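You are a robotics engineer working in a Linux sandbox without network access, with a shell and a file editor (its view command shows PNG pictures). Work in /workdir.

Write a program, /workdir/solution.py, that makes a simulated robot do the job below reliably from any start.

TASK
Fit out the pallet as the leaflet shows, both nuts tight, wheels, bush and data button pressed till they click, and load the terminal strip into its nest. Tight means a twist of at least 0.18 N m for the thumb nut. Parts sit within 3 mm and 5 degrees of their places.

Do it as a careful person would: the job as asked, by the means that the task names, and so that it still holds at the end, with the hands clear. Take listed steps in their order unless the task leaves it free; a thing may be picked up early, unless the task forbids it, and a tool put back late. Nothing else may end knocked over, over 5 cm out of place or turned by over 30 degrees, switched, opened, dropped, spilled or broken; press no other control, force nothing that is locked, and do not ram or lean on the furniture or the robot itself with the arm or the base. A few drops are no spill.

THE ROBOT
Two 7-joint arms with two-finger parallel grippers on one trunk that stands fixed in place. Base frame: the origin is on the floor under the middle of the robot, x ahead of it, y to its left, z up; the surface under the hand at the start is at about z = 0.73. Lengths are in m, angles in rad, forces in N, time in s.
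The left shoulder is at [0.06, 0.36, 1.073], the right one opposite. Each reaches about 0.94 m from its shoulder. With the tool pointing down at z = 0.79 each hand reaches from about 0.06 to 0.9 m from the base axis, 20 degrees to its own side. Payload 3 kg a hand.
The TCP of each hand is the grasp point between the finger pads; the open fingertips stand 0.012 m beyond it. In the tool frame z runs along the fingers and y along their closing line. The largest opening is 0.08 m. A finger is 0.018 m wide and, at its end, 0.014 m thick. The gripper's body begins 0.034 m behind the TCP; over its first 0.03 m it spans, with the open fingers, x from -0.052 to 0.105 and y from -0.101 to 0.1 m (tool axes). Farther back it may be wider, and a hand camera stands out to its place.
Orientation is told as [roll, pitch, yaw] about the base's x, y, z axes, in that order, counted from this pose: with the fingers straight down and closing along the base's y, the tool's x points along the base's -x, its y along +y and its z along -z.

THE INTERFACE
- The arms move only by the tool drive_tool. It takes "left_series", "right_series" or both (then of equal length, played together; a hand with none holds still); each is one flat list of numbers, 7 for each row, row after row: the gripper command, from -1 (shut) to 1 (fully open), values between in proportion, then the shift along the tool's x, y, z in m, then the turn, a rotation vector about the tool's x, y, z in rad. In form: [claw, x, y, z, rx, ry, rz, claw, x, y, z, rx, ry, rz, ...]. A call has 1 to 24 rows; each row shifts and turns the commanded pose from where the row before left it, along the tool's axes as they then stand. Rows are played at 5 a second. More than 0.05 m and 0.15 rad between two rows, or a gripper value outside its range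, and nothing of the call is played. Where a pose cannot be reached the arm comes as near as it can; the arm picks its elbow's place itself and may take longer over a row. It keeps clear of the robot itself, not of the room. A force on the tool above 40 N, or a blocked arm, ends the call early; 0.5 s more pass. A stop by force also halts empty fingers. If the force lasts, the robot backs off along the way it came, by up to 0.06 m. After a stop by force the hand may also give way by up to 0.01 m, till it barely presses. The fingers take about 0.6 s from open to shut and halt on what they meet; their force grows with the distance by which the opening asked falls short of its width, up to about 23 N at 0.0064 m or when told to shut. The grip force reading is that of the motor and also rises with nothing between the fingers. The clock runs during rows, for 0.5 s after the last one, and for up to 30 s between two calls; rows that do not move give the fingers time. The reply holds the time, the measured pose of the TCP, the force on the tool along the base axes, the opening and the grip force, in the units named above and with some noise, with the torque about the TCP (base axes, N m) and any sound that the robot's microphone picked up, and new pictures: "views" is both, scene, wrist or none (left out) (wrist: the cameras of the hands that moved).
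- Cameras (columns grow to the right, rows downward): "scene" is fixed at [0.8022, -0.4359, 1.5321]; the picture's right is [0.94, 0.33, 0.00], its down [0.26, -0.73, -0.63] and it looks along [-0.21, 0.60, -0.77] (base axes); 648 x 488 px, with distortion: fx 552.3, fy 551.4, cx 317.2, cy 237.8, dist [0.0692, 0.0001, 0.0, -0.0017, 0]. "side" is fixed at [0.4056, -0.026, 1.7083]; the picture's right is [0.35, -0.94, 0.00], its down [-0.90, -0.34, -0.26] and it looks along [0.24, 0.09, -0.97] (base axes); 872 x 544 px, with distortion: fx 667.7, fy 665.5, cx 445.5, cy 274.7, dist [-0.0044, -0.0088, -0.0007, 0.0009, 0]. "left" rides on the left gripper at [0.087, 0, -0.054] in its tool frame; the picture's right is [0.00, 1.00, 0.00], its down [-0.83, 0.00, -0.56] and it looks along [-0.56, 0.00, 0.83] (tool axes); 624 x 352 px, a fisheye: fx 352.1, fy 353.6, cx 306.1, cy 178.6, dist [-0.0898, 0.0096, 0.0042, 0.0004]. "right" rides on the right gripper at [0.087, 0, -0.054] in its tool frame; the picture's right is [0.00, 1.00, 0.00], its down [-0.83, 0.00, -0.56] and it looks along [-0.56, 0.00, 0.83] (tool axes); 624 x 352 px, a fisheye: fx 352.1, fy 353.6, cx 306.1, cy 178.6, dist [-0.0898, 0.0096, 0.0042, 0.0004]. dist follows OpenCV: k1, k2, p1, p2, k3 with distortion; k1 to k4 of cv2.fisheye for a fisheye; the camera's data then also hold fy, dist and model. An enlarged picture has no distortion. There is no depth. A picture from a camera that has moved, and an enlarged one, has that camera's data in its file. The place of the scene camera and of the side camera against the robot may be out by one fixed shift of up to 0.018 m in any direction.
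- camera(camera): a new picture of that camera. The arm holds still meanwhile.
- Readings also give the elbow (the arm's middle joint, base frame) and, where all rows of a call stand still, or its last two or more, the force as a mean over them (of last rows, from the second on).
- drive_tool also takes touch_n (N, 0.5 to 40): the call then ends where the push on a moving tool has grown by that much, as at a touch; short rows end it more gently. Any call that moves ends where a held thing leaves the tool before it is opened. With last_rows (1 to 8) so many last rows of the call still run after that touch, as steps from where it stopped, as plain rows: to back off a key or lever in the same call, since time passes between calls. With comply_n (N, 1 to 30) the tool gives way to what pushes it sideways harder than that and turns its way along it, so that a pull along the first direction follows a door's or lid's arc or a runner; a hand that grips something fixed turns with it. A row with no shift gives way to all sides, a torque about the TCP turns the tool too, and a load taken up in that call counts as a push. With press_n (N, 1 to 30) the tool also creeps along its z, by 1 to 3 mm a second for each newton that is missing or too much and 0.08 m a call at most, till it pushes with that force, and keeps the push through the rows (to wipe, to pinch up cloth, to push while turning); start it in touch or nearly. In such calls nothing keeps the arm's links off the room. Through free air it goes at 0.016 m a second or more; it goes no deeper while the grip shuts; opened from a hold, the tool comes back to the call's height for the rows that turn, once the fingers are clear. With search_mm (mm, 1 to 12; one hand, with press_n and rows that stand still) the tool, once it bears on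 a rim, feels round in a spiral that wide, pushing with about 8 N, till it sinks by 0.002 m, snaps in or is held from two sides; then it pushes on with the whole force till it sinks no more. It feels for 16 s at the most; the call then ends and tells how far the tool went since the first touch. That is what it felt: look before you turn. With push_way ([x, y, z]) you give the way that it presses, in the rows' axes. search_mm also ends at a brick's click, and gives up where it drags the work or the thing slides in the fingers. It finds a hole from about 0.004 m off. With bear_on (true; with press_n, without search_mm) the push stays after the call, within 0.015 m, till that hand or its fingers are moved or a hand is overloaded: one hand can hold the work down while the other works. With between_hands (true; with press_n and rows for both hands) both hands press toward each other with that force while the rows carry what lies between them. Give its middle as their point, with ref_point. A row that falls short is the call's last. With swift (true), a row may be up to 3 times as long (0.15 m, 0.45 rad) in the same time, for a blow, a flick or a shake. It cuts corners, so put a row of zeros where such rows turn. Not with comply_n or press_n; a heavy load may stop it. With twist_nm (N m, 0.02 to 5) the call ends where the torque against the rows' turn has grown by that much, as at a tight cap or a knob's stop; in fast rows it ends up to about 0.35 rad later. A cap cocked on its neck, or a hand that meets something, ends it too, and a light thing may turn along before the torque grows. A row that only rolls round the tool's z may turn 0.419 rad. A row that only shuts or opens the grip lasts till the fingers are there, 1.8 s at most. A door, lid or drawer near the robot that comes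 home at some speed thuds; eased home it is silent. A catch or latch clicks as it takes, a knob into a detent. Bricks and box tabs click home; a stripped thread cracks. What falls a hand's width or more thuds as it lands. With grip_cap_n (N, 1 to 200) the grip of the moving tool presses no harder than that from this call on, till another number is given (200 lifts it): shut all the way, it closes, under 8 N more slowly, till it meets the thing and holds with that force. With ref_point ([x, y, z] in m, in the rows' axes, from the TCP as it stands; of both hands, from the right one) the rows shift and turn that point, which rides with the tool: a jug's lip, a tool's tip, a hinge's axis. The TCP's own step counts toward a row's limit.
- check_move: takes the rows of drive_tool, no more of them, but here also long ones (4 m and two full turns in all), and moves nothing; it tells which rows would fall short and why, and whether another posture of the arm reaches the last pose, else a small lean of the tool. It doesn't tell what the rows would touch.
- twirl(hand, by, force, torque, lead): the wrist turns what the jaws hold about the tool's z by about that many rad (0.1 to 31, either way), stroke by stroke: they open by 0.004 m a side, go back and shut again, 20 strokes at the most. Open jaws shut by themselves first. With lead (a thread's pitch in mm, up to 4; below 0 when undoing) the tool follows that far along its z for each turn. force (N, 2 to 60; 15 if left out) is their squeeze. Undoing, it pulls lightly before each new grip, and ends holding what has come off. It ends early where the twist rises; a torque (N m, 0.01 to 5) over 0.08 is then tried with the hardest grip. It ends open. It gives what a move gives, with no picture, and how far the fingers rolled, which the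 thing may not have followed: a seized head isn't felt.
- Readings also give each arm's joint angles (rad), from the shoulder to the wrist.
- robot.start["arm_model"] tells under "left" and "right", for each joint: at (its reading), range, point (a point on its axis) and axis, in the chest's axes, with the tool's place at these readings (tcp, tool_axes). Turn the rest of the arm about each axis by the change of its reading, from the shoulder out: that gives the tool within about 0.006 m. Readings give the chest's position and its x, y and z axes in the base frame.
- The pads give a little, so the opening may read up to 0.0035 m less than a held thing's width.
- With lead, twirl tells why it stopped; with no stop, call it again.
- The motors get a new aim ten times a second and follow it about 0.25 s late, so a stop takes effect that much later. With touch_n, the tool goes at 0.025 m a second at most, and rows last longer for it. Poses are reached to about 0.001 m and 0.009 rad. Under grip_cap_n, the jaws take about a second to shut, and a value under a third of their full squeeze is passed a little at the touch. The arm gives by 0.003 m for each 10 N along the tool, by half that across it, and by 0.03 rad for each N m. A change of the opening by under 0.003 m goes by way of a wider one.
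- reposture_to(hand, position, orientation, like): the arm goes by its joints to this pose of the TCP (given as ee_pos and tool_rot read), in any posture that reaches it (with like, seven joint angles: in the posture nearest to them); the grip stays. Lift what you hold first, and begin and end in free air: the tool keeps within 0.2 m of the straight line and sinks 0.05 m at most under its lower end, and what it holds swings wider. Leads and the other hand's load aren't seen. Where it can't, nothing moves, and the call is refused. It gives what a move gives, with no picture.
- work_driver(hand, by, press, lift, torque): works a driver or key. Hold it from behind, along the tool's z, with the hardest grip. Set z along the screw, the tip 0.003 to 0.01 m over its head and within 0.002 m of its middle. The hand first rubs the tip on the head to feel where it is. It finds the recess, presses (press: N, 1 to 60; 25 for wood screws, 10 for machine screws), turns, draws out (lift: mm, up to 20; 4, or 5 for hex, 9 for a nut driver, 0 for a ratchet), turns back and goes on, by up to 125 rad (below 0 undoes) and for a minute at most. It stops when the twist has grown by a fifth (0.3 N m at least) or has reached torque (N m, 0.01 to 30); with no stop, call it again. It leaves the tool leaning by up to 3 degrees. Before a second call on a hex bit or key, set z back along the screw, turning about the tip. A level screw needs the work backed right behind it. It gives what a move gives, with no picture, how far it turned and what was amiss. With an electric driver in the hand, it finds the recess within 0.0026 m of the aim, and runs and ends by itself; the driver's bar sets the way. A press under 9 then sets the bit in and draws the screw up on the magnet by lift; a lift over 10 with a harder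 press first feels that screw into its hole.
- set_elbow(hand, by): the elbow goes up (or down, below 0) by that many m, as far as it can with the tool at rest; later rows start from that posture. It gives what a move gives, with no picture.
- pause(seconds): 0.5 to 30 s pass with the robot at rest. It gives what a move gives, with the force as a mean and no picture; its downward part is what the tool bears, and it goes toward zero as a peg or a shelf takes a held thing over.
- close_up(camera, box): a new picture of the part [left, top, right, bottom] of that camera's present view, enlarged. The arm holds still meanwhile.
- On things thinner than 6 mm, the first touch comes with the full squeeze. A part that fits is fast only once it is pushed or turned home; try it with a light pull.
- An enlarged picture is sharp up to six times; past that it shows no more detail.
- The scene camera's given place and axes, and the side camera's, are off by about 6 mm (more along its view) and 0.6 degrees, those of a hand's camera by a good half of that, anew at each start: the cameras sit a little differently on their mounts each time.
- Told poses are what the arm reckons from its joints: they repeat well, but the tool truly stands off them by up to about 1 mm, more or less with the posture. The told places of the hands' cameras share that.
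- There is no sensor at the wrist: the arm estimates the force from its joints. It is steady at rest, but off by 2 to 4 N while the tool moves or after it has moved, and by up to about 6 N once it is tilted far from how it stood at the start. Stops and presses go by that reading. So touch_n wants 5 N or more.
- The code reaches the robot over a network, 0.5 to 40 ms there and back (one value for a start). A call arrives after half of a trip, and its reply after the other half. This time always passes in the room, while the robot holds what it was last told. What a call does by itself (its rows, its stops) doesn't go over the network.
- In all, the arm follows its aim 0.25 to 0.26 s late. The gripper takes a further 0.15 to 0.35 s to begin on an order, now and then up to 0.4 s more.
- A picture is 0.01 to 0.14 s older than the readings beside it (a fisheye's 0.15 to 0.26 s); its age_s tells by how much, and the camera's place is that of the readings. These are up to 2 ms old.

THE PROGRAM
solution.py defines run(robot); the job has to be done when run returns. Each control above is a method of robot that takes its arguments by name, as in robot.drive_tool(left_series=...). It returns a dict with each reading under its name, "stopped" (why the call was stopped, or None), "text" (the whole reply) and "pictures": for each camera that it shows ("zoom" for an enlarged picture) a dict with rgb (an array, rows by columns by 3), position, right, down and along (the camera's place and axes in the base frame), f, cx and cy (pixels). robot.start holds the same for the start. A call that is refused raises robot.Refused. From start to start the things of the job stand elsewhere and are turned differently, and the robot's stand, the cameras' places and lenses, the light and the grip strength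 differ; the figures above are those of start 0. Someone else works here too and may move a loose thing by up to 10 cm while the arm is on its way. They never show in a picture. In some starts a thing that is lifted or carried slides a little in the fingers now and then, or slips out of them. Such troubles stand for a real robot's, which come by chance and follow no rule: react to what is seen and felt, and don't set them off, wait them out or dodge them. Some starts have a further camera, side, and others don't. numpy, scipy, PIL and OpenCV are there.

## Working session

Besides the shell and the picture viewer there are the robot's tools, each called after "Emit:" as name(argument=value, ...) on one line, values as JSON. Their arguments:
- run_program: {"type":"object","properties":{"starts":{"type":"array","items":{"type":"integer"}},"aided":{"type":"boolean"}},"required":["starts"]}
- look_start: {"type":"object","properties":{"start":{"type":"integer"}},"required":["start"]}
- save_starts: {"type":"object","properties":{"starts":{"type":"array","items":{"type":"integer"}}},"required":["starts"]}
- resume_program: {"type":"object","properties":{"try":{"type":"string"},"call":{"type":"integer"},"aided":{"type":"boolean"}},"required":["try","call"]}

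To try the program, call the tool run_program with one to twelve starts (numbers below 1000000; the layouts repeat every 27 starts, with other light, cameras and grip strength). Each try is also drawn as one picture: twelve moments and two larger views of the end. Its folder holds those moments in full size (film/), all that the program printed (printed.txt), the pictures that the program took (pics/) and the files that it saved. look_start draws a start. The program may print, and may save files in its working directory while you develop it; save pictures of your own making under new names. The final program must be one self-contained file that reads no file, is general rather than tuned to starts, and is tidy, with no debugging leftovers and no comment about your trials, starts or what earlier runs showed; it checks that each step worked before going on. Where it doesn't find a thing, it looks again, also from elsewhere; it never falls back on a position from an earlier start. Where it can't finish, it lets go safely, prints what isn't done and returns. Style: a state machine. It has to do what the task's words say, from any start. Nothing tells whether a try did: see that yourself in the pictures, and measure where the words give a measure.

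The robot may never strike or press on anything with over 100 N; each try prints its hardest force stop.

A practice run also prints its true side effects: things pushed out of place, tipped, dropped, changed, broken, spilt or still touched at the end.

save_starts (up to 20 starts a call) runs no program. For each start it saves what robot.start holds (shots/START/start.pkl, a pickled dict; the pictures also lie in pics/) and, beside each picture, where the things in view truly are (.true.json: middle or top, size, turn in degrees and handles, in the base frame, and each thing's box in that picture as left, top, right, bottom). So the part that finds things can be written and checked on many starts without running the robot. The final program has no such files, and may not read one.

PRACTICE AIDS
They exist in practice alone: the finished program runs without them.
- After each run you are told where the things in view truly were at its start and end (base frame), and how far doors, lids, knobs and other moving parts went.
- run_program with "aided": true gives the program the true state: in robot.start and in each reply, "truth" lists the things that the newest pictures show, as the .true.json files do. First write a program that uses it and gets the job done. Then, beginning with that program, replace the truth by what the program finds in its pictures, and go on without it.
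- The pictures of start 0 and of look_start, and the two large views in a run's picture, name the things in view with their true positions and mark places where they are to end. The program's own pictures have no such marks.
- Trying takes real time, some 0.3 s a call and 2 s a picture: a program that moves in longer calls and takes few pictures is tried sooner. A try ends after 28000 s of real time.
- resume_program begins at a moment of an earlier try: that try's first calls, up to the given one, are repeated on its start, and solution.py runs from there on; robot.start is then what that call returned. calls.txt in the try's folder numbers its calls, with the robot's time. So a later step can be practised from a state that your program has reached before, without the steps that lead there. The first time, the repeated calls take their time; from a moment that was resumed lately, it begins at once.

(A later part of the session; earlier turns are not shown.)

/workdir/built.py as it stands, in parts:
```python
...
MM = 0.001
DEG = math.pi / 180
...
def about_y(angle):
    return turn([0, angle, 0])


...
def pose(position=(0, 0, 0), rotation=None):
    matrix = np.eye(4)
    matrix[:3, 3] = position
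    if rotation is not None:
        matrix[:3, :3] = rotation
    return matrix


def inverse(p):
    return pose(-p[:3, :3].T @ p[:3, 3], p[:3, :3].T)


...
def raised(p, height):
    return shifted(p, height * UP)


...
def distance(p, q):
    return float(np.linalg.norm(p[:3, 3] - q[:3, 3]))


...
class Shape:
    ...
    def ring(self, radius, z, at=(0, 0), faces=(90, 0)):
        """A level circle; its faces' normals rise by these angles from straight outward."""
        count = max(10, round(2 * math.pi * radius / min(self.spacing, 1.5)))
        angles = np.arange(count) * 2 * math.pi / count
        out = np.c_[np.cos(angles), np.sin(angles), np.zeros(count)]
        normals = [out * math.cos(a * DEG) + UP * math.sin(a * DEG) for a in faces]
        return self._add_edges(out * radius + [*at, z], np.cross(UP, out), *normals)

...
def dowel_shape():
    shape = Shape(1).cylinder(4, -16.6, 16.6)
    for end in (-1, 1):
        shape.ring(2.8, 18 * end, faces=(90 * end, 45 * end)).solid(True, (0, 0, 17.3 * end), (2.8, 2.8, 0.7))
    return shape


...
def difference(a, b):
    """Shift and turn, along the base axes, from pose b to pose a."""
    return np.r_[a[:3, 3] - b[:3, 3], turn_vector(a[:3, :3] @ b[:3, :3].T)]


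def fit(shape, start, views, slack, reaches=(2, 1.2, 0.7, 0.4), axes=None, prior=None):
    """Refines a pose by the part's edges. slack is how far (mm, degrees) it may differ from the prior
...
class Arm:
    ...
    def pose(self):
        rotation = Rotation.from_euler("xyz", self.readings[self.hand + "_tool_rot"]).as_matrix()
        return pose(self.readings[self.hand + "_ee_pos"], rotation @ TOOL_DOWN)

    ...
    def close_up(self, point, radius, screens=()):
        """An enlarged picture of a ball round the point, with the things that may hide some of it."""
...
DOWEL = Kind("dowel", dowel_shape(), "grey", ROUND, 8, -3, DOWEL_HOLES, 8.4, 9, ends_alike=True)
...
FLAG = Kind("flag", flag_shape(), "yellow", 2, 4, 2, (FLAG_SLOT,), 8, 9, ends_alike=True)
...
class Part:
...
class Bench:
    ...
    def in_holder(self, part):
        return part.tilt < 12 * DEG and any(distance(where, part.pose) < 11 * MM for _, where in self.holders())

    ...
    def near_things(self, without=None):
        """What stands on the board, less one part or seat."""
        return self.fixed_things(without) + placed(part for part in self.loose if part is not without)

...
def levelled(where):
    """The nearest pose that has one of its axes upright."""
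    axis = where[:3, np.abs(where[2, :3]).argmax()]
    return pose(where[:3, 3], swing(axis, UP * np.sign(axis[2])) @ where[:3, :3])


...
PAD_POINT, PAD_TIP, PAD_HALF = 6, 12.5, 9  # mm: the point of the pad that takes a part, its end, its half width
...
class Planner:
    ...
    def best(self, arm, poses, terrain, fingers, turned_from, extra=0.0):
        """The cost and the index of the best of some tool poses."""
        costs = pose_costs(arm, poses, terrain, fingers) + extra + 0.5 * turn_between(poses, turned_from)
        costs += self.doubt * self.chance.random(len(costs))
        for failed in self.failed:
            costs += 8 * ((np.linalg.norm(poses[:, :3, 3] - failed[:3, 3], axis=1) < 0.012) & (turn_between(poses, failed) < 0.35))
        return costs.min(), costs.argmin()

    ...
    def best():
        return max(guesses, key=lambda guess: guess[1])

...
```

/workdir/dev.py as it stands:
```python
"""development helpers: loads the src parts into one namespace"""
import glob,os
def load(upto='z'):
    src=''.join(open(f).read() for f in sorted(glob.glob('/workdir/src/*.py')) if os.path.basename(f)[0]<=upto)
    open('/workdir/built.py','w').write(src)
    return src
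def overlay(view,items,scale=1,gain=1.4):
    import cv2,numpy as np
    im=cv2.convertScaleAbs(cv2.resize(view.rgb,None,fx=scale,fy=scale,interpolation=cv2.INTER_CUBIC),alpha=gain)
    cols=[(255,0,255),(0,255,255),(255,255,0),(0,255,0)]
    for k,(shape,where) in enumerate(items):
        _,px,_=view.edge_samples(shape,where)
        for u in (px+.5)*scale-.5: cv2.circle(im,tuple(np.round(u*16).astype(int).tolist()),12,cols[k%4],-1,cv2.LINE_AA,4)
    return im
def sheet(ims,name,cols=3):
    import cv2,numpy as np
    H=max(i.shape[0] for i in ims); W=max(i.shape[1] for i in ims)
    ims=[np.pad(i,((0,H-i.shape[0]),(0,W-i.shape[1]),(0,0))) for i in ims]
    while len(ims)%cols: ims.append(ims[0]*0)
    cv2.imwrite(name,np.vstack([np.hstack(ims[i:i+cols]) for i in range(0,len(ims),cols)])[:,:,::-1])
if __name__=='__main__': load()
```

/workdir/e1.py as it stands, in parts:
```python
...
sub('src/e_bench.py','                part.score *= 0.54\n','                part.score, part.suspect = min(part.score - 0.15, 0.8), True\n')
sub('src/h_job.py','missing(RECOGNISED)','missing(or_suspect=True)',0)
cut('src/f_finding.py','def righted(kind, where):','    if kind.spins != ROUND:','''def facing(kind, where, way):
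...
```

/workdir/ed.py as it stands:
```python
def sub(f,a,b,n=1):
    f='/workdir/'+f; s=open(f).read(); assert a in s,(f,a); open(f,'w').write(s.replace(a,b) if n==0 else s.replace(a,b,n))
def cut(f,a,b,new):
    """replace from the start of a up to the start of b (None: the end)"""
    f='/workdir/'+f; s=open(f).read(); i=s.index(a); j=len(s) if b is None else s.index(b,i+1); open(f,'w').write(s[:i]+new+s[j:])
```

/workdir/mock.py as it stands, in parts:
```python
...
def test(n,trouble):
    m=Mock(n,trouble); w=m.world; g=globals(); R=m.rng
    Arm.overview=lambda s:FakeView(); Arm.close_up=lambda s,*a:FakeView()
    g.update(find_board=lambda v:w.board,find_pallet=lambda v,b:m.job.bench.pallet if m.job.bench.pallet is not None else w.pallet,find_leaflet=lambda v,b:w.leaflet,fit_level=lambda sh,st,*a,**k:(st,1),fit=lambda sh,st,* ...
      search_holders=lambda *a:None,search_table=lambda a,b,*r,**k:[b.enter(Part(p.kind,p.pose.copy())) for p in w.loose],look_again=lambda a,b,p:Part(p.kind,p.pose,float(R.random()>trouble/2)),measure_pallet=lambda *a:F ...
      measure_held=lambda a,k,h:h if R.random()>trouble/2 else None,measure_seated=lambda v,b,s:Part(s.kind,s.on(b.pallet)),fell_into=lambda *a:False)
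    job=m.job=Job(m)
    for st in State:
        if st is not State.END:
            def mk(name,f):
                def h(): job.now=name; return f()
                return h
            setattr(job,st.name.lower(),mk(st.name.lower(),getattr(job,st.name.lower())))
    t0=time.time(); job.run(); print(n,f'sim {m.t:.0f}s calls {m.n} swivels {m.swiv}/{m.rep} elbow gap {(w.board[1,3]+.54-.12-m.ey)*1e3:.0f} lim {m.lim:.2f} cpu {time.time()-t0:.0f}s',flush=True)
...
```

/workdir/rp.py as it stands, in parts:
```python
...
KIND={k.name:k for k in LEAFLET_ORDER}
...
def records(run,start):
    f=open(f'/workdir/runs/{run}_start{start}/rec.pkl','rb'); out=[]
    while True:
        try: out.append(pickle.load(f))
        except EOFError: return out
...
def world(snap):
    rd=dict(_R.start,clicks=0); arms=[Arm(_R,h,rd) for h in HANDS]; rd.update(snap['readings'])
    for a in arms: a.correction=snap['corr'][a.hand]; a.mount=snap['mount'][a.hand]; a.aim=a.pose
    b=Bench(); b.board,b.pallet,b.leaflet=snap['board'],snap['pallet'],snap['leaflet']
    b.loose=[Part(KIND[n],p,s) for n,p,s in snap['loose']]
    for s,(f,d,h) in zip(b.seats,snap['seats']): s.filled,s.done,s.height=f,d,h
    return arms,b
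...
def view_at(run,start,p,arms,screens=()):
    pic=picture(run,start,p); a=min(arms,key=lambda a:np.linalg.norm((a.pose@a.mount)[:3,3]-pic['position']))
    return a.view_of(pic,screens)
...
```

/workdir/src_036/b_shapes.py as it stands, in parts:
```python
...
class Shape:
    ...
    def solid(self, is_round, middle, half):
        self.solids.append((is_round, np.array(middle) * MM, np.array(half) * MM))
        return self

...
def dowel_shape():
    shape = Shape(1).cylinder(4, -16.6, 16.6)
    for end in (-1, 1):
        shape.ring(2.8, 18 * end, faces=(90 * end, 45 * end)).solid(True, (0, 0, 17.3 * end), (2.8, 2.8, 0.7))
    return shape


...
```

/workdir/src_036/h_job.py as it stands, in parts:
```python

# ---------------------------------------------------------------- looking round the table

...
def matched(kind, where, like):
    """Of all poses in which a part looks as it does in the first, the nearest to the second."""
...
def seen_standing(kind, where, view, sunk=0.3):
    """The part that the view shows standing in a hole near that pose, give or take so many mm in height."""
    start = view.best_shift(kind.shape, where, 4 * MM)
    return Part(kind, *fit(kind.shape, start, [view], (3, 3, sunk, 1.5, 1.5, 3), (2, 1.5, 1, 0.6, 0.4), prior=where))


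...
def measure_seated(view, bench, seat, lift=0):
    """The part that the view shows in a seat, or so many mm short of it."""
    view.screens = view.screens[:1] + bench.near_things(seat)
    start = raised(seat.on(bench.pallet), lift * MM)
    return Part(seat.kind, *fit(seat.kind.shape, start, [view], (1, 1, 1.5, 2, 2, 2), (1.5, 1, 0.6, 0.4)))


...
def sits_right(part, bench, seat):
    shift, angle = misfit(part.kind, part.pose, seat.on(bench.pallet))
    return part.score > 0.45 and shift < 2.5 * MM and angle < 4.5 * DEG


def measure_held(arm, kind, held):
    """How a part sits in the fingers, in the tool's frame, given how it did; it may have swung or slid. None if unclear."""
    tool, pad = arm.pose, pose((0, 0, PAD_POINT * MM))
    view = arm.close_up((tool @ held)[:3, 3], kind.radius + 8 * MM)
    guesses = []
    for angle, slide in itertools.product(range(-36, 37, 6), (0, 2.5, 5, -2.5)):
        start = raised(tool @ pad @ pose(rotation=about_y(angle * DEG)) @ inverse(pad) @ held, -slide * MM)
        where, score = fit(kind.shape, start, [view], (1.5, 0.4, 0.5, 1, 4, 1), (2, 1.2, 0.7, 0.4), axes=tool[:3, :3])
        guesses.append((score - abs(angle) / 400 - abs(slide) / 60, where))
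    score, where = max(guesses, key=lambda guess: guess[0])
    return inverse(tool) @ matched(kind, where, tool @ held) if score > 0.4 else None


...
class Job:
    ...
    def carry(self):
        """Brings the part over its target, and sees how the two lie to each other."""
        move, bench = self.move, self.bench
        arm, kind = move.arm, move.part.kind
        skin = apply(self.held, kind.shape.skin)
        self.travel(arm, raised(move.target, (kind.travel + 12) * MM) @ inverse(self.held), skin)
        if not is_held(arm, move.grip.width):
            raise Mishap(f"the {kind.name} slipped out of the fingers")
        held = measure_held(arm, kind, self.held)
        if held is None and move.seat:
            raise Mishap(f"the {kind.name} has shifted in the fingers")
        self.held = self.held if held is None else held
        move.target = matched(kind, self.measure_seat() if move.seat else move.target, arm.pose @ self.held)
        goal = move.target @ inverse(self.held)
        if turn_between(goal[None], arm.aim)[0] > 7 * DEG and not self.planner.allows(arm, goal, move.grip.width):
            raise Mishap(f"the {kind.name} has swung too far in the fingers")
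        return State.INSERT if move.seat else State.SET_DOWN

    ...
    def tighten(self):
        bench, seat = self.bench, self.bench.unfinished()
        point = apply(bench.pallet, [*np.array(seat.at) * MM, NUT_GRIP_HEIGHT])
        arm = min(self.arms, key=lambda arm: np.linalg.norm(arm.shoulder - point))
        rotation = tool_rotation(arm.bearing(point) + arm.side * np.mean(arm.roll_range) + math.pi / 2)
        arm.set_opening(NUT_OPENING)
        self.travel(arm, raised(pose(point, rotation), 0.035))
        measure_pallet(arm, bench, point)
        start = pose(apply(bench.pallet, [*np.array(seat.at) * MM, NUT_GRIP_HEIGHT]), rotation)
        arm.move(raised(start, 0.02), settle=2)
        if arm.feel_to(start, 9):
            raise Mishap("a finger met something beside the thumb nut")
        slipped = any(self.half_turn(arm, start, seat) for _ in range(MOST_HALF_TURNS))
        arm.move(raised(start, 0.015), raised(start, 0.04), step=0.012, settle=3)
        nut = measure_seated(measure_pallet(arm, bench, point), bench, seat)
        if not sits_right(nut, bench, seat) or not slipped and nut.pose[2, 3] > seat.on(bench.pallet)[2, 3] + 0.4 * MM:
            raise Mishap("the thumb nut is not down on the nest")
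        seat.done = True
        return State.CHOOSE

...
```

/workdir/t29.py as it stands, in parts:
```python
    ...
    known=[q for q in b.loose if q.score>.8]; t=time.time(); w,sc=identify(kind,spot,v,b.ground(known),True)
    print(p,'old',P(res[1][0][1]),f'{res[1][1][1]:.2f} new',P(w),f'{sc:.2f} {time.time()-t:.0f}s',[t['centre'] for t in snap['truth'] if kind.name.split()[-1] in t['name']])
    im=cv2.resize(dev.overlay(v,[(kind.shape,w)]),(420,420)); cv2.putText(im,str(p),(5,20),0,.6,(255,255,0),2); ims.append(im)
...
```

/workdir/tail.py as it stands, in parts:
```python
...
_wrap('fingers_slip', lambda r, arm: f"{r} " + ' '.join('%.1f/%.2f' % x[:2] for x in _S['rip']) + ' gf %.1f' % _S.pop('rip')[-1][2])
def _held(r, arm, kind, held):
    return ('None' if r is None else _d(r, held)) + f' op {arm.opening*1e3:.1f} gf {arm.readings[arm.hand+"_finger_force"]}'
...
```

```bash
cd /workdir && cat > t34.py <<'E'
from rp import *
from multiprocessing import Pool
D=[o for o in pickle.load(open('held.pkl','rb')) if o[3]=='dowel']
def shape2():
    s=dowel_shape()
    for end in (-1,1): s.ring(4,16.6*end,faces=(45*end,0))
    return s
SH={'old':DOWEL.shape,'rings':shape2()}
def first(i):
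    run,s,p,kn,held,new,snap=D[i]
    return not(i and D[i-1][:2]==(run,s) and np.allclose(D[i-1][5][:3,:3] if D[i-1][5] is not None else 0,held[:3,:3],atol=1e-9))
def one(i):
    run,s,p,kn,held,new,snap=D[i]; arms,b=world(snap); v=view_at(run,s,p,arms); arm=min(arms,key=lambda a:distance(a.pose@a.mount,v.told)); tool=arm.pose; pad=pose((0,0,6*MM)); out={}
    for k,sh in SH.items():
        rows=[]
        for angle in range(-18,19,6):
            g=[]
            for slide in (0,2.5,5,-2.5):
                start=raised(tool@pad@pose(rotation=about_y(angle*DEG))@inverse(pad)@held,-slide*MM)
                w,sc=fit(sh,start,[v],(1.,0.4,0.5,1,.3,1),(2,1.2,.7,.4),axes=tool[:3,:3]); g.append((sc,*(difference(inverse(tool)@w,held)[[0,2]]*1e3)))
            rows.append(g)
        out[k]=np.array(rows)
    return out
if __name__=='__main__':
    cv2.setNumThreads(1); I=[i for i in range(len(D)) if first(i)]
    with Pool(2) as p: O=p.map(one,I)
    pickle.dump((I,O),open('o34.pkl','wb'))
    for k in SH:
        A=np.array([o[k] for o in O]); base=A[:,3,0,0]; best=A[...,0].max(2)
        print(k,len(A),'score at 0: pct',np.percentile(base,[1,5,25,50])*100,'\n mean by angle',best.mean(0)*100,'\n gain of best other angle',np.percentile(np.delete(best,3,1).max(1)-best[:,3],[50,75,90,97,100])*100,
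          '\n gain of slide',np.percentile(A[:,3,1:,0].max(1)-base,[50,75,90,95,97,100])*100,'\n x,z at 0: mean',A[:,3,0,1:].mean(0),'sd',A[:,3,0,1:].std(0))
E
OMP_NUM_THREADS=1 python t34.py
```

```text
old 129 score at 0: pct [36.7 60.  81.9 88.6] 
 mean by angle [61.5 70.6 76.6 87.  73.  65.7 46.1] 
 gain of best other angle [-5.2  1.1  8.6 16.1 52.7] 
 gain of slide [-21.8 -13.9  -1.6   3.7  16.5  51.6] 
 x,z at 0: mean [-0.1  0.1] sd [0.4 0.2]
rings 129 score at 0: pct [37.5 62.5 79.8 85.5] 
 mean by angle [52.7 63.4 71.1 83.4 65.6 60.3 41. ] 
 gain of best other angle [-10.9  -1.9   5.6  14.5  45.9] 
 gain of slide [-32.1 -20.6 -10.7   1.4   6.9  34.6] 
 x,z at 0: mean [-0.4  0.2] sd [0.4 0.2]
```

```bash
cd /workdir && cat > e3.py <<'E'
from ed import *
cut('src/h_job.py','def measure_held(','# ------','''def measure_held(arm, kind, held, pushed):
    """How a part sits in the fingers, in the tool's frame, given how it did; it may have swung or slid. None if unclear.
    A thin part's swing hardly shows, so it takes clear signs unless the part has been pushed against something."""
    tool, pad, thin = arm.pose, pose((0, 0, PAD_POINT * MM)), kind.width < 10
    view = arm.close_up((tool @ held)[:3, 3], kind.radius + 8 * MM)
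    slack, doubt = (1.5, 0.4, 0.5, 1, 1 if thin else 4, 1), thin * (0.05 if pushed else 0.16)
    guesses = []
    for angle, slide in itertools.product(range(-36, 37, 6), (0, 2.5, 5, -2.5)):
        start = raised(tool @ pad @ pose(rotation=about_y(angle * DEG)) @ inverse(pad) @ held, -slide * MM)
        where, score = fit(kind.shape, start, [view], slack, (2, 1.2, 0.7, 0.4), axes=tool[:3, :3])
        guesses.append((score - abs(angle) / 400 - abs(slide) / 60 - doubt * (angle != 0), score, where))
    _, score, where = max(guesses, key=lambda guess: guess[0])
    return inverse(tool) @ matched(kind, where, tool @ held) if score > 0.42 else None


''')
sub('src/h_job.py','measure_held(arm, kind, self.held)','measure_held(arm, kind, self.held, pushed=self.tries > 0)')
sub('tail.py','def _held(r, arm, kind, held):','def _held(r, arm, kind, held, **k):')
sub('mock.py','measure_held=lambda a,k,h:h','measure_held=lambda a,k,h,pushed:h')
E
python e3.py; cat > t35.py <<'E'
from rp import *
from multiprocessing import Pool
D=[o for o in pickle.load(open('held.pkl','rb')) if o[3] in('dowel','flag')]
import dataclasses
s2=dowel_shape()
for end in (-1,1): s2.ring(4,16.6*end,faces=(45*end,0))
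D2=dataclasses.replace(DOWEL,shape=s2)
def first(i):
    run,s,p,kn,held,new,snap=D[i]
    return not(i and D[i-1][:2]==(run,s) and np.allclose(D[i-1][5][:3,:3] if D[i-1][5] is not None else 0,held[:3,:3],atol=1e-9))
def one(i):
    run,s,p,kn,held,new,snap=D[i]; arms,b=world(snap); v=view_at(run,s,p,arms); arm=min(arms,key=lambda a:distance(a.pose@a.mount,v.told)); arm.close_up=lambda *a:v
    rs=[new]+[measure_held(arm,k,held,False) for k in ([DOWEL,D2] if kn=='dowel' else [FLAG])]
    return [np.full(6,np.nan) if r is None else difference(r,held)/np.repeat([MM,DEG],3) for r in rs]
if __name__=='__main__':
    cv2.setNumThreads(1); I=[i for i in range(len(D)) if first(i)]
    with Pool(2) as p: O=p.map(one,I)
    for i,o in zip(I,O):
        if any(not(abs(d[4])<3 and abs(d[2])<1.5 and abs(d[0])<1.3) for d in o[1:]): print(*D[i][:4],*[d[[0,2,4]] for d in o])
    for kn in('dowel','flag'):
        A=np.array([o for i,o in zip(I,O) if D[i][3]==kn]); print(kn,'median',np.nanmedian(A,0)[:,[0,2,4]].ravel(),'mad',(1.5*np.nanmedian(np.abs(A-np.nanmedian(A,0)),0))[:,[0,2,4]].ravel())
E
OMP_NUM_THREADS=1 python t35.py | sed 's/  */ /g'
```

```text
026 15 77 flag [ 0. 0.1 -1.8] [-1.6 2.1 -0. ]
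026 18 34 dowel [ -1.7 0.2 -10.7] [ 0. 0.2 -0.1] [-1.9 0.2 -6.3]
026 18 38 dowel [-1.6 -0. -0.6] [-1.7 0.1 -0.3] [-1.7 0.1 -0.3]
026 20 32 dowel [ 0.6 -2.2 1.3] [ 0.8 -2.2 0.1] [-1.1 0.1 -0.7]
026 20 36 dowel [ 1.7 -0.2 11.5] [ 0.8 2.9 -0.3] [ 0.8 2.9 -0.4]
030 20 36 dowel [-1.3 -0.1 -1.9] [-1.6 -0.2 -0.1] [ 0.4 -2.2 0. ]
030 20 104 flag [0.8 5.3 1.4] [0.9 5.2 0.4]
030 23 31 dowel [-1.1 -0.3 2.7] [ 1.1 -2. -0.1] [-2.2 -0.1 0.1]
030 23 35 dowel [-1.7 -0. 0. ] [-1.7 -0. 0. ] [-1.7 -0. 0.1]
031 14 31 dowel [-0.8 -0. 1.3] [-1. -0.1 0.3] [-1.6 0.1 -0.3]
031 19 135 flag [-0.3 2.6 5.9] [-0.2 2.8 0.2]
031 27 31 dowel [-1.1 -0.1 -1.6] [-1.3 -0.2 -0.1] [-1.2 0.1 -0.7]
031 47 38 dowel [-1.3 0. -0.9] [-1.4 0.2 -0.4] [-1.5 0.2 -0.4]
031 50 33 dowel [-0.8 2.6 -7.3] [-1.1 2.7 -6.3] [-1. 2.6 -6.3]
032 200 31 dowel [-1.7 0. -0.1] [-1.8 0. -0. ] [-1.8 0. -0. ]
032 204 110 flag [1.8 0.2 1.9] [ 0. 2.7 -0.2]
032 207 36 dowel [ 0.1 -2.4 1.6] [-1.7 -0.1 -0.1] [-1.7 -0.1 -0.1]
032 208 28 dowel [-1.2 2.4 0. ] [-1.2 2.4 0. ] [-1.4 2.4 -0.1]
034 301 51 dowel [-0.9 4.9 2.7] [-1.4 4.8 0.3] [-1.3 4.8 0.3]
034 317 93 dowel [ 0.2 0.1 -5.2] [ 1.4 -2.3 0.2] [ 1.4 -2.4 0.4]
035 322 303 flag [ -6.5 8.1 -35.9] [ -6.5 8. -36. ]
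035 331 155 flag [ 5.1 2.7 20.2] [1.6 2.4 1.7]
035 331 171 flag [-0.4 -1.8 -0.7] [-0.5 -1.8 -0.1]
036 333 31 dowel [-1.3 -0. -7.9] [-0.8 0.1 -6.2] [-0.7 2.4 -5.9]
036 333 38 dowel [ -2.7 -2.7 -17.7] [-0.4 -2.5 -0.1] [-0.1 0.1 -0.2]
036 336 33 dowel [-1.5 0.1 0. ] [-1.5 0.1 -0. ] [-1.6 0.1 0. ]
dowel median [ 0.1 0.1 -0.2 -0.1 0.2 -0.1 -0.3 0.2 -0.4] mad [0.5 0.1 1.1 0.5 0.2 0.2 0.4 0.1 0.3]
flag median [-0.2 0.1 -0.2 -0.2 0.1 -0.1] mad [0.4 0.2 1.3 0.3 0.2 0.2]
```

```bash
cd /workdir && cat > t36.py <<'E'
from rp import *
D=pickle.load(open('held.pkl','rb')); ims=[]
s2=dowel_shape()
for end in (-1,1): s2.ring(4,16.6*end,faces=(45*end,0))
for key in [('036',333,31),('036',333,38),('032',200,31),('026',18,34)]:
    run,s,p,kn,held,new,snap=[o for o in D if o[:3]==key][0]; arms,b=world(snap); v=view_at(run,s,p,arms); arm=min(arms,key=lambda a:distance(a.pose@a.mount,v.told)); tool=arm.pose
    w,sc=fit(s2,tool@held,[v],(1.5,.4,.5,1,1,1),(2,1.2,.7,.4),axes=tool[:3,:3]); print(key,f'{sc:.2f}',difference(inverse(tool)@w,held)/np.repeat([MM,DEG],3))
    v.rgb=cv2.convertScaleAbs(v.rgb,alpha=1.5); im=dev.overlay(v,[(s2,tool@held)]); h=im.shape[0]; ims.append(cv2.resize(im[h//5:,h//3:h-h//3],(290,700)))
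dev.sheet(ims,'v/m.png',4)
E
OMP_NUM_THREADS=1 python t36.py
```

```text
('036', 333, 31) 0.38 [ 0.7  0.5  0.3  0.4 -0.6  0. ]
('036', 333, 38) 0.64 [-0.1  0.9  0.1 -0.8 -0.2  0. ]
('032', 200, 31) 0.90 [-1.8  0.2  0.   0.2 -0.  -0. ]
('026', 18, 34) 0.47 [-1.6  0.1 -0.2 -0.1 -0.1  0. ]
```

View /workdir/v/m.png

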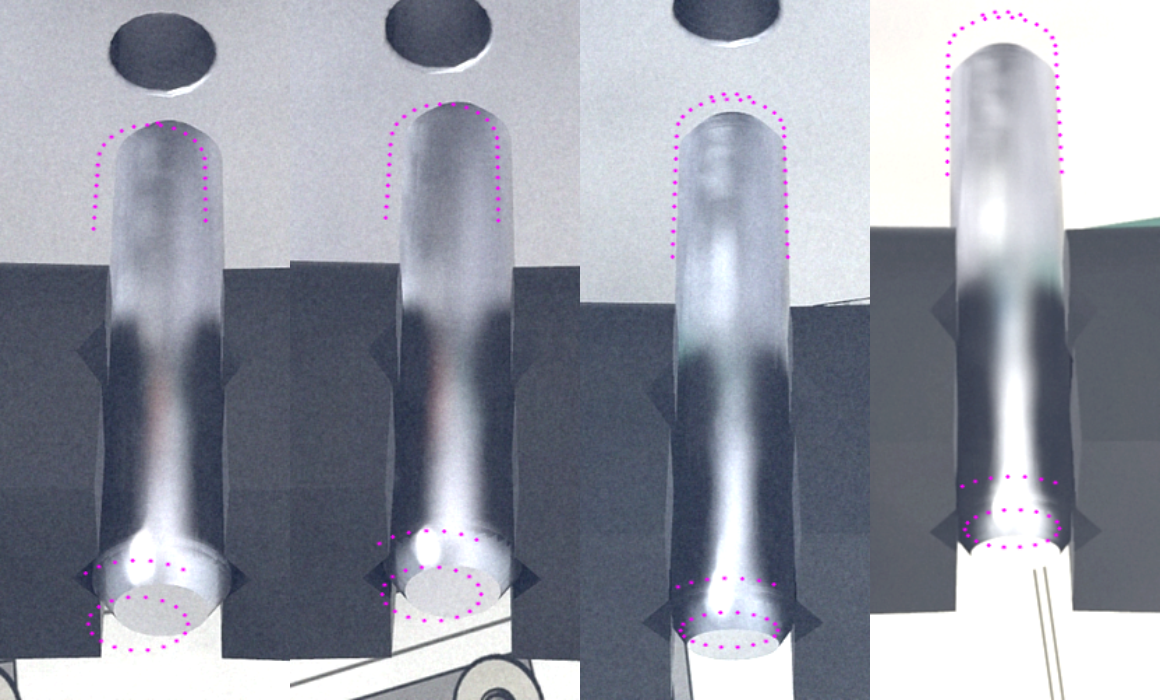

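```bash
cd /workdir && cat > e4.py <<'E'
from ed import *
sub('src/h_job.py','(1.5, 0.4, 0.5, 1, 1 if thin else 4, 1)','(1.5, 1.2, 0.5, 1, 1.5 if thin else 4, 1)')
sub('src/h_job.py','range(-36, 37, 6), (0, 2.5, 5, -2.5)):','range(-36, 37, 6), (0, 2.5, 5, -2.5)[:3 + pushed]):')
sub('src/h_job.py','fit(kind.shape, start, [view], slack, (2, 1.2, 0.7, 0.4), axes','fit(kind.shape, start, [view], slack, (2.5, 1.8, 1.2, 0.7, 0.4), axes')
E
python e4.py; OMP_NUM_THREADS=1 python t35.py | sed 's/  */ /g'
```

```text
026 15 77 flag [ 0. 0.1 -1.8] [-1.7 2.1 -0.2]
026 18 34 dowel [ -1.7 0.2 -10.7] [-0. 0.2 -0.3] [-2.8 -0.1 -0.8]
026 18 38 dowel [-1.6 -0. -0.6] [-1.7 0.1 -0.5] [-1.7 0. -0.4]
026 20 32 dowel [ 0.6 -2.2 1.3] [-1.9 -0.4 5.5] [-1. -0. -1.]
026 20 36 dowel [ 1.7 -0.2 11.5] [ 0.9 2.8 -0.4] [ 0.9 2.8 -0.5]
030 20 36 dowel [-1.3 -0.1 -1.9] [-1.6 -0.2 -0.3] [-1.6 -0.1 -0.7]
030 20 104 flag [0.8 5.3 1.4] [0.9 5.2 0.6]
030 23 31 dowel [-1.1 -0.3 2.7] [ 0.4 0.3 -0.4] [-2.2 -0.1 0.1]
030 23 35 dowel [-1.7 -0. 0. ] [-1.7 -0. 0. ] [-1.7 -0. 0.1]
031 14 31 dowel [-0.8 -0. 1.3] [-1. -0. 0.5] [-1.6 0. -0.3]
031 19 135 flag [-0.3 2.6 5.9] [-0.1 2.8 0.2]
031 27 31 dowel [-1.1 -0.1 -1.6] [-1.4 -0.1 -0.3] [-1.2 0.2 -1.7]
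031 35 92 dowel [1.5 0.2 1.7] [ 0.2 0.5 -1.4] [-1.8 2. 0.5]
031 35 96 dowel [ 0.5 0.5 -1.9] [-1.5 2.1 0.6] [-1.5 2.1 0.7]
031 38 64 dowel [-0.8 -0. -1.6] [-0.5 0. -0.4] [-3. 2. -1.]
031 47 38 dowel [-1.3 0. -0.9] [-1.4 0.2 -0.6] [-1.4 0.1 -0.6]
031 50 33 dowel [-0.8 2.6 -7.3] [-0. 0.1 0.1] [-1.7 2.3 -1.1]
032 200 31 dowel [-1.7 0. -0.1] [-1.8 0. -0.1] [-1.8 0. -0.1]
032 207 36 dowel [ 0.1 -2.4 1.6] [-1.8 -0.1 -0.1] [-1.8 -0.1 0. ]
032 208 28 dowel [-1.2 2.4 0. ] [-1.2 2.4 -0. ] [-1.3 2.4 -0.2]
032 212 33 dowel [-0.8 -0.1 0.3] [ -0.3 0.1 -11.8] [-0.9 -0.1 0.3]
034 301 51 dowel [-0.9 4.9 2.7] [ 1.3 3. -0.8] [-1.3 4.8 0.3]
035 322 303 flag [ -6.5 8.1 -35.9] [ -6.5 8.1 -36. ]
035 331 155 flag [ 5.1 2.7 20.2] [ 4.8 3. 20.2]
035 331 171 flag [-0.4 -1.8 -0.7] [ -1.2 -0.4 -10.8]
036 334 30 dowel [ 0.5 0.1 -1.4] [ 0.2 0.3 -0.6] [-1.6 2.3 -0.7]
036 336 33 dowel [-1.5 0.1 0. ] [-1.5 0.1 0. ] [-1.5 0.1 0.1]
036 342 91 dowel [-3.4 0.8 -2.7] [-0.9 -0.1 0.3] [1. 0.4 5.7]
036 343 132 flag [ 1.2 -0.2 4.9] [-1.6 2. 0.7]
dowel median [ 0.1 0.1 -0.2 -0. 0.2 -0.1 -0.3 0.2 -0.5] mad [0.5 0.1 1.1 0.4 0.1 0.4 0.4 0.1 0.4]
flag median [-0.2 0.1 -0.2 -0.2 0.1 -0.2] mad [0.4 0.2 1.3 0.3 0.2 0.4]
```

```bash
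cd /workdir && cat > e5.py <<'E'
from ed import *
sub('src/h_job.py','''        guesses.append((score - abs(angle) / 400 - abs(slide) / 60 - doubt * (angle != 0), score, where))
''','''        unlikeliness = abs(angle) / 400 + doubt * (angle != 0) + abs(slide) / 50 + distance(where, start) / (25 * MM)
        guesses.append((score - unlikeliness, score, where))
''')
sub('src/b_shapes.py','''        shape.ring(2.8, 18 * end, faces=(90 * end, 45 * end)).solid(True, (0, 0, 17.3 * end), (2.8, 2.8, 0.7))
''','''        shape.ring(2.8, 18 * end, faces=(90 * end, 45 * end)).ring(4, 16.6 * end, faces=(45 * end, 0))
        shape.solid(True, (0, 0, 17.3 * end), (2.8, 2.8, 0.7))
''')
E
python e5.py; cat > t37.py <<'E'
from rp import *
from multiprocessing import Pool
D=pickle.load(open('held.pkl','rb'))
def first(i):
    run,s,p,kn,held,new,snap=D[i]
    return not(i and D[i-1][:2]==(run,s) and D[i-1][5] is not None and np.allclose(D[i-1][5][:3,:3],held[:3,:3],atol=1e-9))
def one(i):
    run,s,p,kn,held,new,snap=D[i]; arms,b=world(snap); v=view_at(run,s,p,arms); arm=min(arms,key=lambda a:distance(a.pose@a.mount,v.told)); arm.close_up=lambda *a:v
    return [np.full(6,np.nan) if r is None else difference(r,held)/np.repeat([MM,DEG],3) for r in (new,measure_held(arm,KIND[kn],held,False))]
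if __name__=='__main__':
    cv2.setNumThreads(1); I=[i for i in range(len(D)) if first(i) and (D[i][3] in('dowel','flag','thumb nut') or D[i][0]>='032')]
    with Pool(2) as p: O=p.map(one,I)
    for i,o in zip(I,O):
        d=o[1]
        if not(abs(d[4])<4 and abs(d[2])<1.5 and abs(d[0])<2): print(*D[i][:3],D[i][3][-5:],*[d[[0,2,4]] for d in o])
    for kn in KIND:
        A=np.array([o for i,o in zip(I,O) if D[i][3]==kn]); print(kn,len(A),'median',np.nanmedian(A,0)[:,[0,1,2,4]].ravel(),'mad',(1.5*np.nanmedian(np.abs(A-np.nanmedian(A,0)),0))[:,[0,1,2,4]].ravel())
E
OMP_NUM_THREADS=1 timeout 570 python t37.py | sed 's/  */ /g' > o1.txt; head -n -8 o1.txt | paste - - | cut -c1-170; tail -8 o1.txt
```

```text
026 18 34 dowel [ -1.7 0.2 -10.7] [-2.8 -0.1 -0.8]	026 20 36 dowel [ 1.7 -0.2 11.5] [ 0.9 2.8 -0.5]
030 20 104 flag [0.8 5.3 1.4] [0.9 5.2 0.6]	030 23 31 dowel [-1.1 -0.3 2.7] [-2.2 -0.1 0.1]
031 19 87 b nut [-2.1 2.3 -0.2] [-2.2 2.4 -0.5]	031 19 135 flag [-0.3 2.6 5.9] [-0.1 2.8 0.2]
031 32 78 b nut [-1.5 2.5 -2.4] [-1.3 2.4 -2. ]	032 208 28 dowel [-1.2 2.4 0. ] [-1.3 2.4 -0.2]
032 208 40 b nut [0.7 3.2 2.4] [0.9 3. 3.2]	032 212 64 wheel [0.7 4.1 1.7] [-0.1 4.7 1.3]
032 212 76 utton [1. 0.1 0.3] [ 2.6 -0.7 2.4]	034 301 51 dowel [-0.9 4.9 2.7] [ 0.8 3. -1.6]
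034 301 116 utton [ 2.3 2.5 -0.2] [ 2.3 2.5 -0.2]	034 303 52 wheel [0.5 1.2 1.9] [-0.5 2. 1.7]
034 303 96 strip [-0.3 -0.3 5.7] [-0.3 -0.3 5.7]	034 304 89 b nut [-2.7 4.8 -0.1] [-0.3 3.1 1.1]
034 307 145 strip [ 0.5 -2. 0.4] [0.1 2. 0.1]	034 314 145 strip [0.5 1.8 0.3] [0.2 2. 0.3]
035 320 147 utton [ 2.5 -0.4 -1.1] [ 2.5 -0.4 -1.1]	035 321 44 b nut [-1.6 2. -5.5] [-1. 1.3 -8.5]
035 321 75 wheel [1.2 0.2 8.9] [0.8 0.1 4.4]	035 322 303 flag [ -6.5 8.1 -35.9] [ -6.1 7.6 -30.5]
035 322 314 strip [ 1.2 -2.2 0.2] [0.9 1.8 0. ]	035 326 97 b nut [-2.2 2.3 -1. ] [-2.2 2.3 -1. ]
035 329 129 wheel [ 0.1 0.8 -6.9] [ 0.1 0.8 -6.9]	035 329 159 bush [-1.1 -0.3 -5.3] [-1. -0.3 -5.2]
035 331 155 flag [ 5.1 2.7 20.2] [ 4.8 3. 20.2]	036 338 101 bush [ 0.2 -2.4 2.4] [-1.4 -0.7 4.8]
036 342 91 dowel [-3.4 0.8 -2.7] [1. 0.4 5.7]	
dowel 129 median [ 0.1 0. 0.1 -0.2 -0.2 0.1 0.2 -0.5] mad [0.5 0.3 0.1 1.1 0.4 0.4 0.1 0.3]
nest 29 median [-0.3 -0.1 -0.1 -0.1 -0.3 -0.1 -0.1 -0.1] mad [0.3 0.3 0.3 0.1 0.4 0.3 0.2 0.1]
thumb nut 108 median [-1.1 -0. 0.7 -0.4 -0.7 -0. 0.5 0.1] mad [1.1 0.3 0.8 1. 0.4 0.4 0.2 0.7]
wheel 157 median [ 0. 0.1 -0. 1.1 -0. 0.1 -0.1 1.1] mad [0.4 0.3 0.3 0.4 0.3 0.3 0.3 0.4]
data button 34 median [ 0.3 -0.1 -0.3 0.2 0.3 -0.1 -0.3 0.2] mad [0.4 0.4 0.2 0.2 0.5 0.4 0.3 0.3]
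bush 36 median [-0.6 -0. -0.1 0.9 -0.6 -0. -0.1 0.9] mad [0.3 0.4 0.4 0.6 0.4 0.4 0.4 0.6]
flag 46 median [-0.2 -0.1 0.1 -0.2 -0.1 -0.1 0.1 -0.2] mad [0.4 0.3 0.2 1.3 0.3 0.3 0.1 0.4]
terminal strip 35 median [-0.2 -0.1 -0. 0.1 -0.2 -0.2 0. 0. ] mad [0.5 0.4 0.3 0.2 0.4 0.3 0.4 0.2]
```

```bash
cd /workdir && python - <<'E'
from ed import *
sub('src/h_job.py','[:3 + pushed]','[:3 + (pushed or not thin)]')
E
cat > t38.py <<'E'
from rp import *
from multiprocessing import Pool
def one(d):
    run,s=d[5:8],int(d.split('start')[1]); out=[]
    for name,snap,args,res in records(run,s):
        if name=='measure_seated' and res[1]=='dowel' and len(args)==3:
            arms,b=world(snap); seat=b.seats[args[2][1]]; v=view_at(run,s,snap['pics'],arms); r=measure_seated(v,b,seat)
            out.append(('seat',run,s,snap['pics'],res[3],r.score,sits_right(Part(DOWEL,res[2],res[3]),b,seat),sits_right(r,b,seat)))
        if name=='look_again' and args[2][1]=='dowel':
            arms,b=world(snap); _,kn,pz,sc,idx=args[2]; part=b.loose[idx] if idx>=0 else Part(DOWEL,pz,sc)
            if not b.in_holder(part): continue
            v=view_at(run,s,snap['pics']+1,arms,b.near_things(part)); r=seen_standing(DOWEL,levelled(pz),v)
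            out.append(('hold',run,s,snap['pics']+1,res[3],r.score,True,distance(r.pose,res[2])<.8*MM))
    return out
if __name__=='__main__':
    cv2.setNumThreads(1)
    with Pool(2) as p: O=sum(p.map(one,sorted(glob.glob('runs/03[2456]_start*'))),[])
    for k in('seat','hold'):
        A=np.array([o[4:6] for o in O if o[0]==k and o[6]]); print(k,len(A),np.percentile(A,[0,2,10,50],axis=0).T*100)
        print([(o[1:4],round(o[4],2),round(o[5],2),bool(o[6]),bool(o[7])) for o in O if o[0]==k and o[6]!=o[7]])
E
OMP_NUM_THREADS=1 python t38.py | sed 's/np.float64//g' | cut -c1-900; python sh.py 036 334 425 449 | grep -v ELBOW | cut -c1-230 | head -24
```

```text
seat 130 [[45.7 47.1 49.9 81.4]
 [41.7 42.4 49.  73.8]]
[(('032', 212, 96), np.float32(0.53), np.float32(0.42), True, False), (('032', 212, 96), np.float32(0.46), np.float32(0.44), True, False), (('034', 303, 102), np.float32(0.52), np.float32(0.42), True, False), (('034', 306, 115), np.float32(0.44), np.float32(0.51), False, True), (('034', 314, 151), np.float32(0.44), np.float32(0.49), False, True), (('035', 323, 95), np.float32(0.47), np.float32(0.42), True, False), (('035', 325, 108), np.float32(0.41), np.float32(0.46), False, True), (('035', 331, 179), np.float32(0.53), np.float32(0.44), True, False), (('036', 336, 106), np.float32(0.53), np.float32(0.43), True, False), (('036', 338, 113), np.float32(0.54), np.float32(0.45), True, False), (('036', 338, 113), np.float32(0.44), np.float32(0.53), False, True), (('036', 341, 113), np.float32(0.47), np.float32(0.42), True, False), (('036', 342, 199), np.float32(0.49), np.float32(0.44), True, 
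hold 94 [[56.2 66.1 73.  81.6]
 [55.1 63.9 67.8 75.1]]
[(('032', 200, 30), np.float32(0.83), np.float32(0.85), True, False), (('032', 207, 35), np.float32(0.78), np.float32(0.85), True, False), (('034', 313, 32), np.float32(0.82), np.float32(0.87), True, False), (('034', 317, 31), np.float32(0.79), np.float32(0.84), True, False), (('034', 317, 60), np.float32(0.56), np.float32(0.68), True, False), (('035', 320, 35), np.float32(0.82), np.float32(0.86), True, False), (('035', 322, 31), np.float32(0.72), np.float32(0.79), True, False), (('036', 336, 32), np.float32(0.79), np.float32(0.85), True, False), (('036', 342, 30), np.float32(0.81), np.float32(0.83), True, False), (('036', 342, 92), np.float32(1.0), np.float32(0.79), True, False)]
[426 p108] 692s GRASP
 [428] r {: 9} [633.6 -90.3 756.7] F[-0.1 -1.1 -0.1] Tz 0.12 op 28.6 
 [432] PRED right from -280 pred -277 got -300 q [0.3 0.6 0.1 2. -1.3 0.3 -0.1] -> [0.3 0.7 -0.1 2.1 -1.3 -0.4 0.3]
[433 p108] 0s DROP
 MISHAP DROPPED bush 13/15 at [601.1 -127.4 773.] tilt 13.8 yaw -24.0
[433 p108] 704s RECOVER
[435 p108] 707s INSPECT
[436 p108] 708s RECOVER
[436 p108] 708s FIND_KIT
 [437] r {} [518.3 -249.7 917.7] F[-0.5 0.5 1.4] Tz 0.01 op 31.7 right hand out of reach, approached as far as the arm can: row 1 (row 1: joint 6, 7 at its end (1 is at the sh
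 [437] PRED right from -337 pred -368 got -338 q [0.2 0.3 -0.2 2.1 -2.6 -0.6 2.1] -> [0.2 0.3 -0.2 2.1 -2.6 -0.6 2.1]
 MISHAP the right arm was out of reach
[437 p108] 709s RECOVER
[437 p108] 709s INSPECT
[438 p108] 710s RECOVER
[438 p108] 710s FIND_KIT
 [439] r {} [513. -255.7 919.7] F[0.9 1.9 2.9] Tz 0.03 op 31.7 right hand out of reach, approached as far as the arm can: row 1 (row 1: joint 6, 7 at its end (1 is at the sh
 [439] PRED right from -337 pred -368 got -337 q [0.2 0.3 -0.2 2.1 -2.6 -0.6 2.1] -> [0.2 0.3 -0.2 2.1 -2.6 -0.6 2.1]
 MISHAP the right arm was out of reach
[439 p108] 711s RECOVER
[439 p108] 711s INSPECT
[440 p108] 711s GIVE_UP
[440 p108] 711s FINISH
 [441] r {} [508. -262.2 923.] F[-1.1 2.7 1.3] Tz 0.04 op 31.7 right hand out of reach, approached as far as the arm can: row 1 (row 1: joint 6, 7 at its end (1 is at the sh
```

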